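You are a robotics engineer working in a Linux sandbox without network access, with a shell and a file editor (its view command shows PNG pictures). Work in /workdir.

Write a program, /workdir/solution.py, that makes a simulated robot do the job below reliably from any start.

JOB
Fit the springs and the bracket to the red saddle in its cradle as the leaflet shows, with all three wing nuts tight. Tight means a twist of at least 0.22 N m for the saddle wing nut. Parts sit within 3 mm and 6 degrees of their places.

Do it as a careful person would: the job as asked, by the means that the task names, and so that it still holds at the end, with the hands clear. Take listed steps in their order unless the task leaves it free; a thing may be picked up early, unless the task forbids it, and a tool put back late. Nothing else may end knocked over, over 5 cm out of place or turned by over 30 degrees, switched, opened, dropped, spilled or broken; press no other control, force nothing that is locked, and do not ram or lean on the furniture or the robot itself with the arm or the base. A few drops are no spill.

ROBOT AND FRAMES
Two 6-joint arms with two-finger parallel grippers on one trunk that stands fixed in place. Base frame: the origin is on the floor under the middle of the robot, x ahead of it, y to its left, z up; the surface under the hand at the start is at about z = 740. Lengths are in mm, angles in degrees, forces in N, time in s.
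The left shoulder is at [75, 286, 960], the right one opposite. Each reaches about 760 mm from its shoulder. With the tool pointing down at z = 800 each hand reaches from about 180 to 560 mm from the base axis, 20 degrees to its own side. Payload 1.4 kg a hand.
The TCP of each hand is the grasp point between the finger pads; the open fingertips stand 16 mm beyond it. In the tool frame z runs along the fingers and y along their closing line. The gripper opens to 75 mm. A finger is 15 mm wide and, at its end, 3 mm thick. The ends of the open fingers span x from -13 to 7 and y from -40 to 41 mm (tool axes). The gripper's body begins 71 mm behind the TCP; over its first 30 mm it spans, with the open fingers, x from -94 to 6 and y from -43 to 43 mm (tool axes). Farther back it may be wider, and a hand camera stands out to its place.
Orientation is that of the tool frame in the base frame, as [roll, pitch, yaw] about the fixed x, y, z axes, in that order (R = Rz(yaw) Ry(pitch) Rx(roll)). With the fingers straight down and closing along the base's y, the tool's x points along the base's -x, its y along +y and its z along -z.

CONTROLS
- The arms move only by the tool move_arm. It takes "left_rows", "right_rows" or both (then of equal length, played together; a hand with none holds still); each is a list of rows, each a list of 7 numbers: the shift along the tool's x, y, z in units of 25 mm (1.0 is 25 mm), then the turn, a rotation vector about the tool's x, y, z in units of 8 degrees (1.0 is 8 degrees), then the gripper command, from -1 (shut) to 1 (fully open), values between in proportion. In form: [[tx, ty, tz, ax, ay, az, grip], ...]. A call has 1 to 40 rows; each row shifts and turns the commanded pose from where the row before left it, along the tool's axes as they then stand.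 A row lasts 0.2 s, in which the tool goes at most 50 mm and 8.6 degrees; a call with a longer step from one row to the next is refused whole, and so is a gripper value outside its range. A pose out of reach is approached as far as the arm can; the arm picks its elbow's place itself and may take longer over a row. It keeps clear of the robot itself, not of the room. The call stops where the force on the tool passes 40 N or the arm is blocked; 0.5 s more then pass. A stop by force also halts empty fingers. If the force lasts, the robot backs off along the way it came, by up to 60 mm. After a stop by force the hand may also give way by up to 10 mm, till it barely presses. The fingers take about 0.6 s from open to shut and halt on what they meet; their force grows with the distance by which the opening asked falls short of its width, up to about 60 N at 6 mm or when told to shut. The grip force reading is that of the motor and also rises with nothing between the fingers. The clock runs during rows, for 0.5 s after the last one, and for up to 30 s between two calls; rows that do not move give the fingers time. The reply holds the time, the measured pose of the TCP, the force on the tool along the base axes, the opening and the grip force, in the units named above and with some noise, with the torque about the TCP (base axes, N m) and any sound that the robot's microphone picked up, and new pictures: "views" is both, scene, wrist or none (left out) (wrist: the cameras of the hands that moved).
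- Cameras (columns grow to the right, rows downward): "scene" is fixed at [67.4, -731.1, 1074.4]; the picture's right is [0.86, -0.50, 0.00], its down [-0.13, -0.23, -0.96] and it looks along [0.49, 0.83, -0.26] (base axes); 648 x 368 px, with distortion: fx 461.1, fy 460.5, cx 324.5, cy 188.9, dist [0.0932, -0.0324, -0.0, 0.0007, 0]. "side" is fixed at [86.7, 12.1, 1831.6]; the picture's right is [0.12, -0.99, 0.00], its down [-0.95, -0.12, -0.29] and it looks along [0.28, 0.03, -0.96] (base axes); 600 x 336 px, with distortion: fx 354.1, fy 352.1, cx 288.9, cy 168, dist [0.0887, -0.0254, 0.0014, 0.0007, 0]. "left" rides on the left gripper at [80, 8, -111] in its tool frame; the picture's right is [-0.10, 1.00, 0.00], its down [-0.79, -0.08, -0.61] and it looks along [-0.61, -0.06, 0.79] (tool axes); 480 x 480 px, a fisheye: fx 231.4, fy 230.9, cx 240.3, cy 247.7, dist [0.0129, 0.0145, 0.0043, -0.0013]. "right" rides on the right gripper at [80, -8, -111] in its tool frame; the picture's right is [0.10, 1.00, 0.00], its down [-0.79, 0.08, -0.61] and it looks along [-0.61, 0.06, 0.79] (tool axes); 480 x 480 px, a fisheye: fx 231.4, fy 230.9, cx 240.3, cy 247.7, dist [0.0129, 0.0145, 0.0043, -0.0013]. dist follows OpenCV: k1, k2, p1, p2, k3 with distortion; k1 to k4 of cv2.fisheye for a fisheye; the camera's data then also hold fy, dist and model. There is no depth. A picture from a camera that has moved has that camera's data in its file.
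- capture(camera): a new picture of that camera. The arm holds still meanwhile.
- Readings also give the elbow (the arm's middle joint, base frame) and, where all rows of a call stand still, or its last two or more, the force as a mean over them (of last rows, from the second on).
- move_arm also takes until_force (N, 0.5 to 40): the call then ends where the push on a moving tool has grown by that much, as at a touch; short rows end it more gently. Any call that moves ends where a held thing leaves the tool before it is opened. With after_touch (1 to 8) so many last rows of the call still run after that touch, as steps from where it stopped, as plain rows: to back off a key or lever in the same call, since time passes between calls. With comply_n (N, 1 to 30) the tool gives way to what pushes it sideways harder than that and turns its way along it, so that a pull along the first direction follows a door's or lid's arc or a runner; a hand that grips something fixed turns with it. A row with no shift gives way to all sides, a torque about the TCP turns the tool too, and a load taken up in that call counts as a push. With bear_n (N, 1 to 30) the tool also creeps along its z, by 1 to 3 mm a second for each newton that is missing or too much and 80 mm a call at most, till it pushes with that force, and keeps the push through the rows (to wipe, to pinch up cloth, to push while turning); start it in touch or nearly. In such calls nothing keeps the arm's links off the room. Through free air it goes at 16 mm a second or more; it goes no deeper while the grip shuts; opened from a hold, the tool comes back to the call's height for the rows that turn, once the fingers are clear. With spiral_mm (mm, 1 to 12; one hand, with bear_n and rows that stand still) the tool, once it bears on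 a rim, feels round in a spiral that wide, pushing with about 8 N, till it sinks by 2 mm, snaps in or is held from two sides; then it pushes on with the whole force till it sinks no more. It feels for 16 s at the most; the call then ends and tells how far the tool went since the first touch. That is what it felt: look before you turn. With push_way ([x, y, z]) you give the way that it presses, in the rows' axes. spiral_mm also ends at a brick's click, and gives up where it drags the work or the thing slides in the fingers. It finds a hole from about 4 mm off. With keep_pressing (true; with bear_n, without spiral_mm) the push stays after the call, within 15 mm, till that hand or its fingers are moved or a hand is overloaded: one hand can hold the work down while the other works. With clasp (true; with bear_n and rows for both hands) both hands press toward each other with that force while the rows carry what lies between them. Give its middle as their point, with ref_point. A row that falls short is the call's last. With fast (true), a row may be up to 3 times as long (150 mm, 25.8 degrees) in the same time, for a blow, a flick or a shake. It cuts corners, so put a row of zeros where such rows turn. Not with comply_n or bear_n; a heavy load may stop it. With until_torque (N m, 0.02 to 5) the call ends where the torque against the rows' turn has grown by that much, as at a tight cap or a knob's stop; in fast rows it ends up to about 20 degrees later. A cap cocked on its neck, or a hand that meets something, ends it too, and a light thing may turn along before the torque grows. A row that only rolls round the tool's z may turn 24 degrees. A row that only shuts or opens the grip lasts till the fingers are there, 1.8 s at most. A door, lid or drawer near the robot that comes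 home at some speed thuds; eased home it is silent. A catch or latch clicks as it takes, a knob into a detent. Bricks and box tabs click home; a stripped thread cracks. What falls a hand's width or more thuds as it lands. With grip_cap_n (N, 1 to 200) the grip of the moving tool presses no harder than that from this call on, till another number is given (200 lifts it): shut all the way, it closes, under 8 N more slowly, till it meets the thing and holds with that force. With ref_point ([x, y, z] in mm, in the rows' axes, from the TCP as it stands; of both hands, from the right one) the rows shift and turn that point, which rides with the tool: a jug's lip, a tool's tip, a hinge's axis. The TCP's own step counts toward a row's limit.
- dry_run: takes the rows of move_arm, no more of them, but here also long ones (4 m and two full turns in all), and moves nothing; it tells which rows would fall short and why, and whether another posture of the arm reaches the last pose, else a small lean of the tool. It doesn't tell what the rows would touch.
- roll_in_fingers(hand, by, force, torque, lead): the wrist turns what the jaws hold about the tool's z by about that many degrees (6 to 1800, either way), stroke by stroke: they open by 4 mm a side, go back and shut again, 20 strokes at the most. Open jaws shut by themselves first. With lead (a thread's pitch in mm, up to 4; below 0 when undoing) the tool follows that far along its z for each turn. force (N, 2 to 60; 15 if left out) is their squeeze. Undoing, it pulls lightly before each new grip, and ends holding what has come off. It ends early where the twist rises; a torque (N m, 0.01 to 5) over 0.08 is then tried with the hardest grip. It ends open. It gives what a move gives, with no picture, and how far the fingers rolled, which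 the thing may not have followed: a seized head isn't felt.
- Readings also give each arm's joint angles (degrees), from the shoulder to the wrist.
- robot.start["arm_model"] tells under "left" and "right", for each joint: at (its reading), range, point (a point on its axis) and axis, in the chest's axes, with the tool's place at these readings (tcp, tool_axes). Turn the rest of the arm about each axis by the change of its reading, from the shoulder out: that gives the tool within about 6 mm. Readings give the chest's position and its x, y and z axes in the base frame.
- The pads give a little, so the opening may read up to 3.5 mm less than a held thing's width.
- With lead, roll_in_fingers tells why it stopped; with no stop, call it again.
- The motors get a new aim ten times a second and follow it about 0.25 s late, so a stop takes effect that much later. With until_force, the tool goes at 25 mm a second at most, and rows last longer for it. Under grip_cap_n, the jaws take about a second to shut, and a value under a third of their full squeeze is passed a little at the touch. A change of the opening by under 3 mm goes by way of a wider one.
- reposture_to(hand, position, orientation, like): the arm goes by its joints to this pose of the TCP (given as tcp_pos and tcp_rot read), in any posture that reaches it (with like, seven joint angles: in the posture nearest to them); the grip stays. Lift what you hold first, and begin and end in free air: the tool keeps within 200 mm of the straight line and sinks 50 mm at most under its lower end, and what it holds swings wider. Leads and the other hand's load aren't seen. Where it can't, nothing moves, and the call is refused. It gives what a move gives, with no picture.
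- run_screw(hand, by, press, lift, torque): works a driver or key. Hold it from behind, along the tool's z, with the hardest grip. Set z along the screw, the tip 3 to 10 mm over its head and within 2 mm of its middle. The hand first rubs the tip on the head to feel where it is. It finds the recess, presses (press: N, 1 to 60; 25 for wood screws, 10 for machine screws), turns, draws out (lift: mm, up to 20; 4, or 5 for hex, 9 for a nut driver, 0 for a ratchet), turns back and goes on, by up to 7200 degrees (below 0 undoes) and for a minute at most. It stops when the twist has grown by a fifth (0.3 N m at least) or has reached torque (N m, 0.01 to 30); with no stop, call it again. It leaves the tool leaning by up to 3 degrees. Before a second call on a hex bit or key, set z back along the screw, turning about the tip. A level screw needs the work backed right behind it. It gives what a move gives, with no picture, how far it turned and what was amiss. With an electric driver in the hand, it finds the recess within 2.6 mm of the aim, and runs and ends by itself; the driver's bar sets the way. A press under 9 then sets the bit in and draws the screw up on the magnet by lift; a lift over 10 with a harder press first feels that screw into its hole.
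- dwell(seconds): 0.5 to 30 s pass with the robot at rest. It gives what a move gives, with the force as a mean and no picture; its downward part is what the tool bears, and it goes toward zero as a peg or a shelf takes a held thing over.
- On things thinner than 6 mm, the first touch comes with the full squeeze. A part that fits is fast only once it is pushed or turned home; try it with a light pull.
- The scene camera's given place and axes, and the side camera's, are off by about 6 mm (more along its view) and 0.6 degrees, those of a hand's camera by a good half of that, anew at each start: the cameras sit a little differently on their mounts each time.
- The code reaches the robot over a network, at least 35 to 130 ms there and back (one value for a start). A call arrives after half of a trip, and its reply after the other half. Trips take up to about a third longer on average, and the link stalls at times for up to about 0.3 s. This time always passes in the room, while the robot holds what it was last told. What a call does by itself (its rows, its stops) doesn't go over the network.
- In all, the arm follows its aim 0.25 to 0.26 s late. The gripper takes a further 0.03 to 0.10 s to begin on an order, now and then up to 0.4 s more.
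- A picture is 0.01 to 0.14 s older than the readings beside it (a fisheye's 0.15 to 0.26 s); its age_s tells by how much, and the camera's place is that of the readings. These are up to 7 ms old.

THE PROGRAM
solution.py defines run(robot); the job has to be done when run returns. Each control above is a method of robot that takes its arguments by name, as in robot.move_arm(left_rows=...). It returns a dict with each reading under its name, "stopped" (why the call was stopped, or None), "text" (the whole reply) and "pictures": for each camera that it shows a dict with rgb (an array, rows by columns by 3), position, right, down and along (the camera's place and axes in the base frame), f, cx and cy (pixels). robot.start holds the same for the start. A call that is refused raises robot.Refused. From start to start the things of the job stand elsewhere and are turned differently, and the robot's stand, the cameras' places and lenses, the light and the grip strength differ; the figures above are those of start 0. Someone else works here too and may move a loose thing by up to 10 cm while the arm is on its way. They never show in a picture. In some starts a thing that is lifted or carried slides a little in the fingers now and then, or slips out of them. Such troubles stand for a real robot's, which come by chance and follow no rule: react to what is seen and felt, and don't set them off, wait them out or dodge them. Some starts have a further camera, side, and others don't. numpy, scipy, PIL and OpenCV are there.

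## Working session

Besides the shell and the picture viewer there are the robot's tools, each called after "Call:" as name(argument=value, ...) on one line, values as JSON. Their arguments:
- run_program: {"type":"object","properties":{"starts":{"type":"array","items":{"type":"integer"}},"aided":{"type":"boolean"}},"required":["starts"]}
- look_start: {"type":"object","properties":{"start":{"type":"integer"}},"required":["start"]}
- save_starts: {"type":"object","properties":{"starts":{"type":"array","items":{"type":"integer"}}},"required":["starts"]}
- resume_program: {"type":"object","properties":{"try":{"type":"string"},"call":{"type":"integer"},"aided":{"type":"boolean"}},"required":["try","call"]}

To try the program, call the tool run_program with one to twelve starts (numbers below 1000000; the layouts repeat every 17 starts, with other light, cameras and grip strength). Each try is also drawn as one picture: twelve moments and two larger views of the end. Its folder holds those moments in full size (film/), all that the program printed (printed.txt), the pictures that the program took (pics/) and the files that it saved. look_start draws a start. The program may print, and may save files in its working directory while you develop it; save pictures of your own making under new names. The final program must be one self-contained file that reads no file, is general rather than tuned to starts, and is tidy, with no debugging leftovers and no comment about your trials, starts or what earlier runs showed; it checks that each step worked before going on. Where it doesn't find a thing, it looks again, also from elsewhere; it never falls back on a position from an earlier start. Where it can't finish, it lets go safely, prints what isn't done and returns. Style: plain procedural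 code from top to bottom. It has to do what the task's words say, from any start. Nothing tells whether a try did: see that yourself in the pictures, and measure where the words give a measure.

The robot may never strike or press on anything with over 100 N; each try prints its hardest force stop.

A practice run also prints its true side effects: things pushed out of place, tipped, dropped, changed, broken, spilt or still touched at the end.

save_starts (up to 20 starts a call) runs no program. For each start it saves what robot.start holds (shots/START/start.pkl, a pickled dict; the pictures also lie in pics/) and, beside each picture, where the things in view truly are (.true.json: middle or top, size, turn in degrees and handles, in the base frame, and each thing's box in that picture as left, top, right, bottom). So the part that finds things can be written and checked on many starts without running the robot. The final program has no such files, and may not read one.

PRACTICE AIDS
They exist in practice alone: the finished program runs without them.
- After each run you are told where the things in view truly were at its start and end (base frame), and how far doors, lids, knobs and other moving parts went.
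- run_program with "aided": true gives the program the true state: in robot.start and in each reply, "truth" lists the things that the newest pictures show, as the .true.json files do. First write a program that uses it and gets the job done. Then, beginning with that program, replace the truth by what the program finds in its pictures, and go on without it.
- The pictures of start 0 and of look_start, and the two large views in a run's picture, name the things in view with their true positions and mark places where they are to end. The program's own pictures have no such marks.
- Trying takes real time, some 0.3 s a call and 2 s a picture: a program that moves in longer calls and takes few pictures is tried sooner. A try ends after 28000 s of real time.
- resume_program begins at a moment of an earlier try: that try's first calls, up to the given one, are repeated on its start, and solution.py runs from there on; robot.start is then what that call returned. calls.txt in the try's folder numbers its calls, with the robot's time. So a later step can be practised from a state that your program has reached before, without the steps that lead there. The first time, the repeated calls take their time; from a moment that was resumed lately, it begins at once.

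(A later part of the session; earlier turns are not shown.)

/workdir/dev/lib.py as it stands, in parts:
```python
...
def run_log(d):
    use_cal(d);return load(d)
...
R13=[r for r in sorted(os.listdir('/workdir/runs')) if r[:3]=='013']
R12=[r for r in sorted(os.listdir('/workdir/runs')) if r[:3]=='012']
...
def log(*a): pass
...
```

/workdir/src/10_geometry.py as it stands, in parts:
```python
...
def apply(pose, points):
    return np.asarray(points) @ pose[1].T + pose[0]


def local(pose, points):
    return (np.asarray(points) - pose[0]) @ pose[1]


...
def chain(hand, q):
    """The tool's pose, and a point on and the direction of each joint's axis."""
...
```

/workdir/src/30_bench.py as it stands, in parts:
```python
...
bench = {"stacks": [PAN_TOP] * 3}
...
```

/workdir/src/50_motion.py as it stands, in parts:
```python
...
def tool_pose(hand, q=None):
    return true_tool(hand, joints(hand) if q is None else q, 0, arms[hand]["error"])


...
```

```bash
cd /workdir && export OMP_NUM_THREADS=1 OPENBLAS_NUM_THREADS=1 && cat > tmp/t5.py <<'EOF'
import sys,re;sys.path.insert(0,'dev')
from lib import *
for run in R13+R12:
    T=[l for l in open(f'runs/{run}/log.txt') if "robot's body" in l or 'STOPPED' in l and 'force' in l or 'itself' in l]
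    if not T: continue
    M={e['n']:e for e in run_log(run) if e['kind']=='move'};last=0
    for l in T:
        n=int(l[1:].split()[0]);e=M.get(n+1) or M.get(n)
        if e is None or np.abs(e['q']-last).max()<6: continue
        last=e['q'];t,p,a=chain(e['hand'],e['q']);print(run[4:],n,e['hand'][0],'body' if 'body' in l else 'force',e['q'].round(),'tcp',t[0].round(),'w',p[4].round(),'j4',p[3].round(),'el',p[2].round(),*(['cam',local(bench['frame'],apply(tool_pose(e['hand'],e['q']),[80,0,-111])).round(),e['force'].round()] if 'body' not in l else []))
EOF
python tmp/t5.py | sed 's/\. / /g;s/  */ /g;s/\[ /[/g;s/\.\]/]/g' | head -40
```

```text
start218 83 l body [-21 -55 159 34 26 25] tcp [209 182 910] w [158 262 1054] j4 [112 280 1109] el [-124 370 1111]
start219 116 l body [-67 38 97 32 -51 -75] tcp [321 -62 827] w [219 -83 964] j4 [213 -68 1036] el [130 131 1168]
start219 123 r body [43 37 81 61 9 -21] tcp [371 -72 870] w [372 -13 1031] j4 [372 -13 1105] el [192 -178 1170]
start219 132 r body [19 56 81 -11 45 62] tcp [668 -182 818] w [540 -132 921] j4 [484 -151 965] el [286 -221 1106]
start219 135 r body [8 58 65 12 -4 -8] tcp [671 -205 810] w [588 -222 959] j4 [537 -230 1012] el [302 -264 1099]
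start219 138 r body [15 52 75 17 -1 -98] tcp [658 -186 835] w [548 -172 966] j4 [505 -183 1025] el [280 -242 1123]
start219 300 r force [44 38 109 -22 6 3] tcp [457 60 818] w [368 -5 950] j4 [325 -47 993] el [193 -173 1167] cam [-118 -222 816] [0 -0 -0]
start220 341 l body [-68 60 53 46 -19 -44] tcp [289 -203 811] w [256 -186 979] j4 [247 -162 1048] el [153 68 1090]
start220 410 l body [-68 68 37 62 -23 -66] tcp [292 -202 812] w [258 -195 980] j4 [252 -180 1052] el [158 54 1058]
start105 280 r body [15 -19 144 36 -2 -0] tcp [259 -239 879] w [247 -249 1050] j4 [223 -256 1120] el [-4 -318 1209]
start112 33 r body [73 26 104 55 15 -36] tcp [216 -28 863] w [166 39 1013] j4 [168 45 1087] el [100 -171 1198]
start112 67 r body [62 12 123 30 2 3] tcp [208 -26 845] w [204 -27 1017] j4 [195 -44 1088] el [94 -235 1219]
start112 68 r body [-36 -10 96 74 -1 -0] tcp [268 -447 1055] w [256 -440 1227] j4 [236 -426 1296] el [40 -286 1220]
start112 137 r body [62 9 127 26 2 4] tcp [208 -29 846] w [199 -37 1018] j4 [188 -58 1088] el [88 -247 1221]
start112 138 r body [-35 -10 95 75 -1 -0] tcp [269 -446 1059] w [256 -439 1231] j4 [236 -424 1300] el [40 -286 1220]
start112 150 r body [62 9 126 27 2 3] tcp [208 -30 847] w [201 -37 1019] j4 [190 -57 1089] el [88 -247 1221]
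start112 166 r body [-36 -10 96 74 -1 -1] tcp [267 -447 1056] w [254 -441 1227] j4 [234 -426 1297] el [39 -285 1220]
start112 178 r body [62 9 126 27 2 3] tcp [209 -28 847] w [201 -34 1018] j4 [190 -54 1089] el [90 -244 1220]
start112 194 r body [26 11 121 47 2 4] tcp [285 -194 858] w [323 -174 1025] j4 [323 -174 1099] el [123 -270 1219]
start112 207 r body [73 26 104 55 15 -36] tcp [216 -27 863] w [164 39 1013] j4 [166 45 1086] el [99 -171 1198]
start112 246 r body [62 12 123 30 2 3] tcp [208 -25 845] w [205 -26 1017] j4 [195 -43 1089] el [94 -235 1218]
start112 247 r body [-36 -10 96 74 -1 -1] tcp [267 -449 1054] w [254 -442 1225] j4 [234 -427 1295] el [40 -285 1220]
start112 259 r body [62 10 126 27 2 3] tcp [209 -28 846] w [202 -33 1018] j4 [191 -53 1088] el [90 -243 1220]
start112 275 r body [-36 -10 96 74 -1 -1] tcp [269 -448 1055] w [255 -442 1226] j4 [235 -427 1296] el [41 -286 1220]
start112 287 r body [62 9 126 26 2 3] tcp [208 -29 846] w [201 -36 1018] j4 [190 -56 1088] el [89 -246 1221]
start112 288 r body [-35 -10 95 75 -0 -0] tcp [268 -446 1058] w [255 -438 1230] j4 [234 -424 1299] el [39 -285 1220]
start112 300 r body [62 9 126 26 3 3] tcp [208 -29 846] w [200 -36 1018] j4 [189 -56 1088] el [89 -246 1221]
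start112 301 r body [29 30 100 55 2 3] tcp [337 -146 844] w [384 -117 1007] j4 [389 -114 1081] el [191 -226 1190]
start112 348 r body [62 9 125 28 2 3] tcp [207 -28 848] w [200 -33 1020] j4 [190 -53 1090] el [89 -244 1220]
start112 349 r body [-35 -10 96 75 -0 -0] tcp [267 -447 1057] w [255 -439 1228] j4 [235 -425 1298] el [40 -286 1220]
start112 361 r body [62 10 126 27 2 4] tcp [208 -28 846] w [200 -33 1018] j4 [190 -53 1089] el [90 -244 1220]
start112 362 r body [-35 -9 95 74 -0 -0] tcp [270 -446 1058] w [258 -438 1229] j4 [237 -424 1299] el [41 -287 1220]
start112 374 r body [62 11 124 30 2 3] tcp [208 -26 848] w [202 -28 1019] j4 [193 -46 1091] el [92 -238 1219]
start112 375 r body [-35 -10 96 74 -1 -1] tcp [268 -447 1056] w [256 -440 1228] j4 [235 -425 1297] el [40 -286 1220]
```

```bash
cd /workdir && wc -l src/* dev/*.py && cat src/10_geometry.py src/20_camera.py
```

```text
   129 src/10_geometry.py
   333 src/20_camera.py
    92 src/30_bench.py
   150 src/40_parts.py
   256 src/45_finding.py
   253 src/50_motion.py
   272 src/60_plan.py
   173 src/70_survey.py
   159 src/80_handle.py
   298 src/85_fit.py
    70 src/90_job.py
    14 dev/aid.py
    11 dev/aims.py
    63 dev/base0.py
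    12 dev/brief.py
    21 dev/calx.py
    10 dev/cam.py
    56 dev/e1.py
    89 dev/e2.py
    27 dev/e3.py
    13 dev/e4.py
    76 dev/e5.py
    22 dev/fake.py
    34 dev/fing.py
    46 dev/fitm.py
    10 dev/fitset.py
    39 dev/kin.py
   102 dev/lib.py
    16 dev/mont.py
     9 dev/moved.py
    30 dev/mv.py
    12 dev/over.py
    13 dev/patches.py
    19 dev/pecks.py
     9 dev/pics.py
    61 dev/rec.py
     7 dev/seg.py
    74 dev/sfm.py
     5 dev/show.py
    11 dev/stored.py
     1 dev/stored_data.py
    23 dev/studset.py
     5 dev/sub.py
    27 dev/t_cal.py
    27 dev/t_fake.py
    25 dev/t_find.py
    17 dev/t_ortho.py
    25 dev/t_plan.py
    25 dev/takeset.py
    91 dev/toy.py
     9 dev/trials.py
    28 dev/truths.py
  3399 total
from contextlib import suppress
from functools import cache, partial
from itertools import product

import cv2
import numpy as np
from scipy.linalg import block_diag
from scipy.spatial.transform import Rotation

HANDS = ("left", "right")
UP = np.array([0.0, 0.0, 1.0])


# ---------------------------------------------------------------- geometry
# A pose is a pair (position, rotation matrix). Lengths are in mm, angles in degrees.

def unit(v):
    return v / (np.linalg.norm(v, axis=-1, keepdims=True) + 1e-12)


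def rot(vector):
    return cv2.Rodrigues(np.radians(np.array(vector, float)))[0]


def rotvec(matrix):
    return Rotation.from_matrix(matrix).as_rotvec(degrees=True)


def angle(a, b):
    return np.degrees(np.arccos(np.clip(unit(a) @ unit(b), -1, 1)))


def swing(a, b):
    """The shortest rotation that takes direction a to direction b."""
    return rot(unit(np.cross(a, b) + [1e-9, 0, 0]) * angle(a, b))


def compose(a, b):
    return a[0] + a[1] @ b[0], a[1] @ b[1]


def invert(pose):
    return -pose[1].T @ pose[0], pose[1].T


def apply(pose, points):
    return np.asarray(points) @ pose[1].T + pose[0]


def local(pose, points):
    return (np.asarray(points) - pose[0]) @ pose[1]


def shifted(pose, by):
    return pose[0] + by, pose[1]


def turned(pose, vector, about):
    turn = rot(vector)
    return about + turn @ (pose[0] - about), turn @ pose[1]


def yaw_of(pose):
    return np.degrees(np.arctan2(pose[1][1, 0], pose[1][0, 0]))


@cache
def pointing(yaw, tilt, roll=0):
    """Tool axes: fingers down, leaning by tilt toward the heading yaw, then rolled."""
    return rot([0, 0, yaw]) @ rot([0, 180 - tilt, 0]) @ rot([0, 0, roll])


# ---------------------------------------------------------------- kinematics
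# Joints: base turn, shoulder, elbow, wrist pitch, wrist side, roll.

BASE = {"left": np.array([60.0, 300.0, 960.0]), "right": np.array([60.0, -300.0, 960.0])}
SHOULDER, UPPER_ARM, FOREARM, ELBOW_BEND, WRIST = 20.0, 264.0, 252.24, 13.761, 74.0
TOOL = np.array([44.0, 0.0, 166.3])
JOINT_LOW = np.array([-62.0, -85.0, 19.0, -87.0, -86.0, -117.0])
JOINT_HIGH = np.array([62.0, 116.0, 172.0, 87.0, 86.0, 117.0])
LINK_WEIGHT = np.array([12.8, 8.8, 4.5, 3.4, 6.9])


def chain(hand, q):
    """The tool's pose, and a point on and the direction of each joint's axis."""
    plane = rot([0, 0, q[0]])
    pitch = np.radians([q[1], q[1] + q[2] - ELBOW_BEND, q[1] + q[2] + q[3]])
    links = np.outer(np.sin(pitch), plane[:, 0]) + np.outer(np.cos(pitch), UP)
    points = np.cumsum([BASE[hand], SHOULDER * plane[:, 0], UPPER_ARM * links[0],
                        FOREARM * links[1], WRIST * links[2], np.zeros(3)], axis=0)
    wrist = plane @ rot([0, q[1] + q[2] + q[3], 0])
    tool = wrist @ rot([q[4], 0, 0]) @ rot([0, 0, q[5]])
    axes = np.array([UP, plane[:, 1], plane[:, 1], plane[:, 1], wrist[:, 0], tool[:, 2]])
    return (points[5] + tool @ TOOL, tool), points, axes


def forward(hand, q):
    return chain(hand, q)[0]


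def inverse(hand, pose):
    """Joint angles for one pose or a stack of them; out of reach, the elbow leaves its range."""
    position, tool = pose
    w = position - tool @ TOOL - BASE[hand]
    turn = np.arctan2(w[..., 1], w[..., 0])
    cos, sin = np.cos(turn)[..., None], np.sin(turn)[..., None]
    out = cos * tool[..., 0, :] + sin * tool[..., 1, :]
    side = cos * tool[..., 1, :] - sin * tool[..., 0, :]
    pitch = np.arctan2(out[..., 2], tool[..., 2, 2]) % (2 * np.pi)
    u = np.hypot(w[..., 0], w[..., 1]) - SHOULDER - WRIST * np.sin(pitch)
    v = w[..., 2] - WRIST * np.cos(pitch)
    stretch = (u * u + v * v - UPPER_ARM ** 2 - FOREARM ** 2) / (2 * UPPER_ARM * FOREARM)
    bend = np.arccos(np.clip(stretch, -1, 1))
    shoulder = np.arctan2(u, v) - np.arctan2(FOREARM * np.sin(bend), UPPER_ARM + FOREARM * np.cos(bend))
    elbow = bend + np.radians(ELBOW_BEND)
    return np.degrees(np.stack([turn, shoulder, elbow - np.maximum(stretch - 1, 0), pitch - shoulder - elbow,
                                -np.arcsin(np.clip(side[..., 2], -1, 1)),
                                np.arctan2(side[..., 0], side[..., 1])], axis=-1))


def gravity_torque(hand, q):
    """The torque (N m) that the arm's weight puts on each joint."""
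    (_, tool), points, axes = chain(hand, q)
    centres = np.vstack([(points[1:5] + points[2:6]) / 2, points[5] + tool @ [5, 0, 70]])
    borne = np.triu(np.ones((6, 5)), -1) * LINK_WEIGHT
    lever = borne @ centres - borne.sum(1)[:, None] * points
    return (lever[:, 0] * axes[:, 1] - lever[:, 1] * axes[:, 0]) / 1000


# ---------------------------------------------------------------- true hand and camera poses
# The readings come from the motors. Each arm's errors are one vector: six joint offsets, six
# flexes (degrees per N m), six backlashes, the camera's shift and turn on its mount, and the
# shift and lean of the whole arm.

MOUNT = {"left": (np.array([80.3, 8.0, -111.0]), rot([-28.44, -31.36, 91.78])),
         "right": (np.array([80.3, -8.0, -111.0]), rot([-30.56, -27.70, 81.11]))}
USUAL_ERROR = np.r_[np.zeros(6), 0, 0.057, 0.048, 0.46, 1.15, 0, 0.13, 0.02, 0, 0, 0.06, 0.05, np.zeros(10), -1.1]
ERROR_SPREAD = np.r_[0.4, 0.4, 0.4, 4, 4, 4, 1e-3, 0.01, 0.01, 0.04, 0.15, 1e-3,
                     0.02, 0.01, 1e-3, 1e-3, 0.01, 0.01, 4, 2.5, 4, 0.3, 0.3, 0.3, 50, 50, 50, 0.25, 0.5]
MIDDLE_POSTURE = np.array([0.0, 25, 85, 70, 0, 0])
TIP = 16.0
FULL_OPENING = 75.0
# Cuts through a finger, as (z, x of its front, x of its back, thickness).
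FINGER_SECTIONS = [(TIP, 5.6, -6.5, 3.0), (-4, 6.0, -23, 6.4), (-42, 7.0, -55, 19.0), (-60, 8.0, -70, 21.5)]

arms = {hand: {"error": USUAL_ERROR.copy(), "slack": 0, "trim": 0, "moves": 0, "opening": FULL_OPENING, "held": None} for hand in HANDS}


def true_stand(hand, error):
    """The move that takes the whole arm from where it is read to where it stands."""
    return shifted(turned((np.zeros(3), np.eye(3)), [*error[27:], 0], BASE[hand]), error[24:27])


def true_tool(hand, q, slack, error):
    """slack tells, from -1 to 1, where in its backlash each motor stands."""
    bent = q + error[:6] + error[6:12] * gravity_torque(hand, q) - error[12:18] * slack
    return compose(true_stand(hand, error), forward(hand, bent))


def true_mount(hand, error):
    return MOUNT[hand][0] + error[18:21], rot(error[21:24]) @ MOUNT[hand][1]


def project(picture, points, camera=None):
    x = local(camera or picture["camera"], points)
    r = np.hypot(x[..., 0], x[..., 1]) + 1e-9
    theta = np.arctan2(r, x[..., 2])
    scale = theta * np.polyval(picture["lens"], theta * theta) / r
    return picture["middle"] + picture["focus"] * scale[..., None] * x[..., :2]


def lens_rays(picture, pixels):
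    """Directions, in the camera's own axes, in which these pixels look."""
    xy = (pixels - picture["middle"]) / picture["focus"]
    bent = np.linalg.norm(xy, axis=-1, keepdims=True) + 1e-9
    theta = bent
    for _ in range(6):
        theta = bent / np.polyval(picture["lens"], theta * theta)
    return np.concatenate([np.sin(theta) * xy / bent, np.cos(theta)], axis=-1)


def on_level(picture, pixels, z):
    eye, axes = picture["camera"]
    rays = lens_rays(picture, np.asarray(pixels, float)) @ axes.T
    return eye + rays * (z - eye[2]) / np.minimum(rays[..., 2:], -1e-3)


def sample(image, pixels, method=cv2.INTER_LINEAR):
    pixels = np.asarray(pixels, np.float32)
    if pixels.ndim == 2:
        return np.concatenate([cv2.remap(image, pixels[None, first:first + 30000], None, method)[0]
                               for first in range(0, len(pixels), 30000)])
    return cv2.remap(image, pixels, None, method)


def colours(picture, pixels, method=cv2.INTER_LINEAR):
    return sample(picture["smooth"], pixels, method) / np.float32(255 * 128)


def open_view(picture):
    """Mask of the pixels that show the room and not the gripper or the lens's rim."""
    mask = np.zeros(picture["rgb"].shape[:2], np.uint8)
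    cv2.circle(mask, tuple(int(v) for v in picture["middle"]), int(1.1 * picture["focus"][0]), 1, -1)
    mount = true_mount(picture["hand"], arms[picture["hand"]]["error"])
    pieces = [[(x, y, -58) for x in (8, -90) for y in np.linspace(-60, 60, 9)]
              + [(8, -60, -100), (8, 60, -100), (-10, -45, -190), (-10, 45, -190)]]
    for side in (-1, 1):
        for pair in zip(FINGER_SECTIONS, FINGER_SECTIONS[1:]):
            pieces.append([(x, side * (picture["width"] / 2 + y), z)
                           for z, front, back, thick in pair for x in (front, back) for y in (0, thick)])
    for corners in pieces:
        hull = cv2.convexHull(np.int32(16 * project(picture, np.array(corners), mount)))
        cv2.fillConvexPoly(mask, hull, 0, shift=4)
    return cv2.erode(mask, np.ones((3, 3)), borderValue=0)


def locate_picture(picture):
    hand = picture["hand"]
    error = arms[hand]["error"]
    picture["tool"] = true_tool(hand, picture["q"], picture["slack"], error)
    picture["camera"] = compose(picture["tool"], true_mount(hand, error))
    picture["open"] = open_view(picture)


def make_picture(hand, shot, q, slack, width):
    picture = {"hand": hand, "q": q, "slack": slack, "width": width, "rgb": shot["rgb"],
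               "smooth": cv2.GaussianBlur(np.uint16(shot["rgb"]) * 128, (0, 0), 0.6),
               "middle": np.array([shot["cx"], shot["cy"]]), "focus": np.array([shot["f"], shot["fy"]]),
               "lens": np.r_[np.asarray(shot["dist"])[::-1], 1.0]}
    locate_picture(picture)
    return picture


# ---------------------------------------------------------------- fitting outlines to pictures
# An outline is a list of (points, tangents, outward directions, channel). The channel tells that
# the thing is "dark", "grey" or "red" against its surroundings; with "colour" any change counts as an edge.
# The picture is averaged along each tangent, so that long ones blur a spring's coils away.

def polyline(corners, spacing):
    """Evenly spread points along a line through the corners, and their tangents."""
    corners = np.array(corners, float)
    points, tangents = [], []
    for a, b in zip(corners, corners[1:]):
        n = max(1, int(round(np.linalg.norm(b - a) / spacing)))
        points.append(a + (np.arange(n)[:, None] + 0.5) / n * (b - a))
        tangents.append(np.tile(unit(b - a), (n, 1)))
    return np.vstack(points), np.vstack(tangents)


def pictured_edges(outline, pose, pictures):
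    """For each piece of the outline in each picture: the picture, the points, their pixels, how these
    move with the points, the outward normals there, and a gauge of the edges' strength."""
    for picture in pictures:
        for points, tangents, outward, channel in outline(local(pose, picture["camera"][0])):
            if len(points):
                points = apply(pose, points)
                pixels = project(picture, points[:, None] + np.vstack([np.zeros(3), 0.05 * np.eye(3)]))
                slope = (pixels[:, 1:] - pixels[:, :1]) / 0.05
                along, out = (np.einsum("ni,nij->nj", way @ pose[1].T, slope) for way in (tangents, outward))
                normal = unit(along[:, ::-1] * [1, -1])
                normal *= np.where((out * normal).sum(1, keepdims=True) < 0, -1, 1)
                yield picture, points, pixels[:, :1], slope, normal, partial(edge_strength, picture, along, normal, channel)


def edge_strength(picture, along, normal, channel, pixels):
    inner, outer = (sum(colours(picture, pixels + (side * normal + way * along)[:, None], cv2.INTER_CUBIC)
                        for way in (-1, 0, 1)) / 3 for side in (-0.5, 0.5))
    if channel == "red":
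        return (inner - outer) @ [1.5, -2.5, 0.8]
    if channel == "grey":
        return np.log((outer + 0.1) / (inner + 0.1)) @ [1, 0, -1]
    if channel == "dark":
        return np.log((outer @ [0.5, 0.5, 0] + 0.3) / (inner @ [0.5, 0.5, 0] + 0.3))
    return np.linalg.norm(inner - outer, axis=2) / (inner.mean((1, 2))[:, None] + 0.3)


def find_edges(picture, pixels, normal, gauge, reach):
    """For each pixel: how far off its edge lies along the normal, and how strong it is."""
    offsets = np.arange(-reach - 1, reach + 1.01, 0.5)
    line = pixels + offsets[:, None] * normal[:, None]
    drop, visible = gauge(line[:, 1:-1]), sample(picture["open"], line, cv2.INTER_NEAREST)
    before, peak, after = drop[:, :-2], drop[:, 1:-1], drop[:, 2:]
    merit = np.where((peak >= before) & (peak > after), np.maximum(peak, 0), 0) * visible[:, :-4] * visible[:, 4:]
    best = (np.arange(len(pixels)), (np.sqrt(merit) * np.exp(-0.5 * (offsets[2:-2] / reach) ** 2)).argmax(1))
    fine = 0.25 * (before[best] - after[best]) / np.minimum(before[best] - 2 * peak[best] + after[best], -1e-6)
    return offsets[2:-2][best[1]] + np.clip(fine, -0.25, 0.25), np.where(visible[:, len(offsets) // 2] > 0, merit[best], np.nan)


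def edge_match(outline, pose, pictures, shifts):
    """For each of these shifts of a thing: how well its outline lies on the pictures' edges, from 0 to 1."""
    found, total = np.zeros(len(shifts)), 0
    for picture, _, pixels, slope, _, gauge in pictured_edges(outline, pose, pictures):
        moved = pixels + shifts @ slope
        visible = sample(cv2.erode(picture["open"], np.ones((3, 3))), moved, cv2.INTER_NEAREST)
        found, total = found + (np.sqrt(np.clip(gauge(moved) / 0.3, 0, 1)) * visible).sum(0), total + visible.sum(0)
    return found / np.maximum(total, 20)


def fit_pose(outline, pose, pictures, spread, reaches, prior=None, axes=(np.eye(3), np.eye(3))):
    """Move a thing till its outline lies on the pictures' edges.

    outline(eye) gives the outline in the thing's frame. spread tells how far the thing may shift
    and turn from the prior pose, along and about the given axes. Returns the pose and the share of the
    visible outline that lies on an edge."""
    prior = prior or pose
    hold = block_diag(*axes).T / np.array(spread, float)[:, None]
    support = 0.0
    for reach in reaches:
        rows, misses = [hold], [hold @ np.r_[prior[0] - pose[0], rotvec(prior[1] @ pose[1].T)]]
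        found = total = 0
        for picture, points, pixels, slope, normal, gauge in pictured_edges(outline, pose, pictures):
            miss, strength = find_edges(picture, pixels, normal, gauge, reach)
            slope = np.einsum("nij,nj->ni", slope, normal)
            trust = np.clip(np.nan_to_num(strength) / 0.12 - 0.15, 0, 1)
            weight = trust / np.sqrt(1 + (miss / (0.3 * reach)) ** 2) / (0.4 * reach)
            rows.append(weight[:, None] * np.c_[slope, np.radians(np.cross(points - pose[0], slope))])
            misses.append(weight * miss)
            found += (np.sqrt(trust) * np.exp(-miss ** 2)).sum()
            total += np.isfinite(strength).sum()
        step = np.linalg.lstsq(np.vstack(rows), np.concatenate(misses), rcond=None)[0]
        pose = pose[0] + step[:3], rot(step[3:]) @ pose[1]
        support = found / max(total, 20)
    return pose, support


def spot(outline, pose, centre, picture, reach, give, sag=False):
    """Find a thing in one picture, within reach of where it is expected: (pose, support).

    give tells how far it may have turned about its own axes. One picture doesn't tell the distance,
    so the thing is taken to be about as high as expected; with sag, it may have slid down."""
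    centre = apply(pose, centre)
    axes = swing(UP, centre - picture["camera"][0])
    shifts = level_grid([-reach] * 2, [reach + 0.1] * 2, 0, 0.75).reshape(-1, 3) @ axes.T
    best = (edge_match(outline, pose, [picture], shifts) - 0.12 * (shifts ** 2).sum(1) / reach ** 2).argmax()
    found, own = shifted(pose, shifts[best]), local(pose, centre)
    for reaches in ([4, 3, 2], [2, 1.5]):
        found, support = fit_pose(outline, found, [picture], [2, 2, 1e-3, *give], reaches, (found[0], pose[1]), (axes, pose[1]))
        slides = np.outer(np.arange(-15, 15, 0.2), axes[:, 2])
        x, y, z = (apply(found, own) + slides - centre).T
        cost = x * x + y * y + np.where(sag & (z < 0), 3 * np.log(1 + z * z / 2), (3 - 1.5 * sag) * z * z)
        found = shifted(found, slides[cost.argmin()])
    return found, support


# ---------------------------------------------------------------- self-calibration

def finger_outline(width):
    outline = []
    for side in (-1, 1):
        corners = np.array([(-35, 0.95, -18), (-15.8, 0.65, 4.5), (-6.3, 0.15, TIP), (5.5, 0.15, TIP),
                            (5.5, 2.83, TIP), (5.65, 6.25, -4)])
        corners[:, 1] = side * (corners[:, 1] + width / 2)
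        points, tangents = polyline(corners, 2.0)
        outward = side * np.cross(tangents, [-0.6, 0, 0.8])
        outline.append((points, tangents, outward, "dark"))
    return outline


def fingertips_seen(pictures):
    """Where the middle between the open fingertips lies in the frame of their hand's camera."""
    bare = dict(pictures[0], camera=MOUNT[pictures[0]["hand"]], open=np.ones_like(pictures[0]["open"]),
                smooth=np.sort([picture["smooth"] for picture in pictures], axis=0)[int(0.7 * len(pictures))])
    outline = finger_outline(FULL_OPENING)
    pose, _ = fit_pose(lambda eye: outline, (np.zeros(3), np.eye(3)), [bare],
                       [5, 3, 5, 0.3, 0.3, 0.3], [24, 18, 14, 10, 6, 4, 2, 1.5])
    return local(bare["camera"], apply(pose, [0, 0, TIP]))


def level_grid(low, high, z, step=1.0):
    x, y = np.meshgrid(np.arange(low[0], high[0], step), np.arange(low[1], high[1], step), indexing="ij")
    return np.stack([x, y, np.full_like(x, z)], axis=-1)


def bench_features(picture):
    """SIFT features of the picture laid flat on the bench: their rays, looks and rough places."""
    eye = picture["camera"][0]
    grid = level_grid(eye[:2] - [150, 350], eye[:2] + [400, 350], BOARD_TOP)
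    pixels = project(picture, grid)
    flat = np.uint8(sample(picture["rgb"], pixels, cv2.INTER_CUBIC) @ np.float32([0, 0.4, 0.6]))
    mask = sample(cv2.erode(picture["open"], np.ones((19, 19))), pixels, cv2.INTER_NEAREST)
    sift = cv2.SIFT_create(1500, contrastThreshold=0.015)
    spots = {spot.pt: cv2.KeyPoint(*spot.pt, spot.size, 0, 0, spot.octave)
             for spot in sift.detect(flat, mask) if spot.size < 14}
    spots, looks = sift.compute(flat, list(spots.values()))
    if len(spots) < 10:
        return None
    places = grid[0, 0] + np.array([(spot.pt[1], spot.pt[0], 0) for spot in spots])
    return unit(local(picture["camera"], places)), np.sqrt(looks / looks.sum(1, keepdims=True)), np.float32(places)


def match_features(pictures):
    """Pairs of picture numbers, and the two rays that see the same spot in them."""
    features = [(i, f) for i, f in enumerate(map(bench_features, pictures)) if f]
    pairs, rays = [], []
    for n, (i, a) in enumerate(features):
        for j, b in features[:n]:
            apart = np.maximum(np.abs(a[2][:, :1] - b[2][:, 0]), np.abs(a[2][:, 1:2] - b[2][:, 1])) > 80
            unlike = 1 - a[1] @ b[1].T + apart
            best = unlike.argmin(1)
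            first, second = np.partition(unlike, 1, axis=1)[:, :2].T
            good = (unlike.min(0)[best] == first) & (first < 0.09) & (first < 0.56 * second)
            pairs += [(i, j)] * int(good.sum())
            rays.append(np.stack([a[0][good], b[0][best[good]]], axis=1))
    return np.array(pairs), np.vstack(rays)


def calibrate(pictures, matches, scales, surface=None):
    """Find both arms' errors, so that the fingertips are where they are seen and rays to the same
    spot meet; with surface, which gives the bench's height at any place, they meet on the bench.
    Returns the pictures that agree with the others."""
    tips = {hand: fingertips_seen([p for p in pictures if p["hand"] == hand]) for hand in HANDS}
    pairs, rays = matches

    def sight_lines(errors):
        cameras = [compose(true_tool(p["hand"], p["q"], p["slack"], errors[p["hand"]]),
                           true_mount(p["hand"], errors[p["hand"]])) for p in pictures]
        return (np.array([camera[0] for camera in cameras])[pairs],
                (np.array([camera[1] for camera in cameras])[pairs] @ rays[..., None])[..., 0])

    def landings(eyes, seen, z):
        return eyes + seen * (z - eyes[..., 2:]) / seen[..., 2:]

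    def misfits(x):
        errors = dict(zip(HANDS, x.reshape(2, -1)))
        eyes, seen = sight_lines(errors)
        baseline = unit(eyes[:, :1] - eyes[:, 1:])
        normals = np.cross(baseline, seen)
        gaps = (normals[:, 0] * seen[:, 1]).sum(1) / np.sqrt((normals ** 2).sum((1, 2))) * pictures[0]["focus"][0]
        parallax = (np.diff(landings(eyes, seen, levels), axis=1) * baseline).sum((1, 2)) * seen[:, :, 2].prod(1)
        fingers = [local(true_mount(hand, errors[hand]), [0, 0, TIP]) - tips[hand] for hand in HANDS]
        drift = [true_tool(hand, MIDDLE_POSTURE, 0, errors[hand])[0] - forward(hand, MIDDLE_POSTURE)[0]
                 for hand in HANDS]
        return np.r_[gaps, parallax[flat], np.ravel(fingers) / 0.1, np.ravel(drift) / 5,
                     ((x.reshape(2, -1) - USUAL_ERROR) / ERROR_SPREAD).ravel()]

    x = np.concatenate([arms[hand]["error"] for hand in HANDS])
    levels, flat = 0.0, np.zeros(len(pairs), bool)
    if surface:
        eyes, seen = sight_lines(dict(zip(HANDS, x.reshape(2, -1))))
        levels = surface(landings(eyes, seen, BOARD_TOP).mean(1))[:, None, None]
        apart = np.linalg.norm(np.diff(landings(eyes, seen, levels), axis=1), axis=(1, 2))
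        flat = (levels.ravel() < BOARD_TOP + 7) & (apart < 1 + 0.05 * np.linalg.norm(eyes[:, 0] - eyes[:, 1], axis=1))
    count = len(pairs) + flat.sum()
    free = np.flatnonzero(np.tile(ERROR_SPREAD, 2) > 2e-3)
    for scale in scales:
        now = misfits(x)
        slopes = np.array([(misfits(x + 0.01 * np.eye(len(x))[k]) - now) / 0.01 for k in free]).T
        weight, step = np.ones(len(now)), np.zeros(len(free))
        for _ in range(5):
            gaps = (now + slopes @ step)[:count]
            weight[:count] = 1 / (1 + (gaps / scale) ** 2) / (1 + scale) ** 2
            step = np.linalg.solve((slopes.T * weight) @ slopes, -slopes.T @ (now * weight))
        x[free] += step
    for hand, error in zip(HANDS, x.reshape(2, -1)):
        arms[hand]["error"] = error
    for picture in pictures:
        locate_picture(picture)
    gaps = np.abs(gaps[:len(pairs)])
    return [p for i, p in enumerate(pictures) if np.median(np.r_[gaps[(pairs == i).any(1)], 0]) < 1.5]
```

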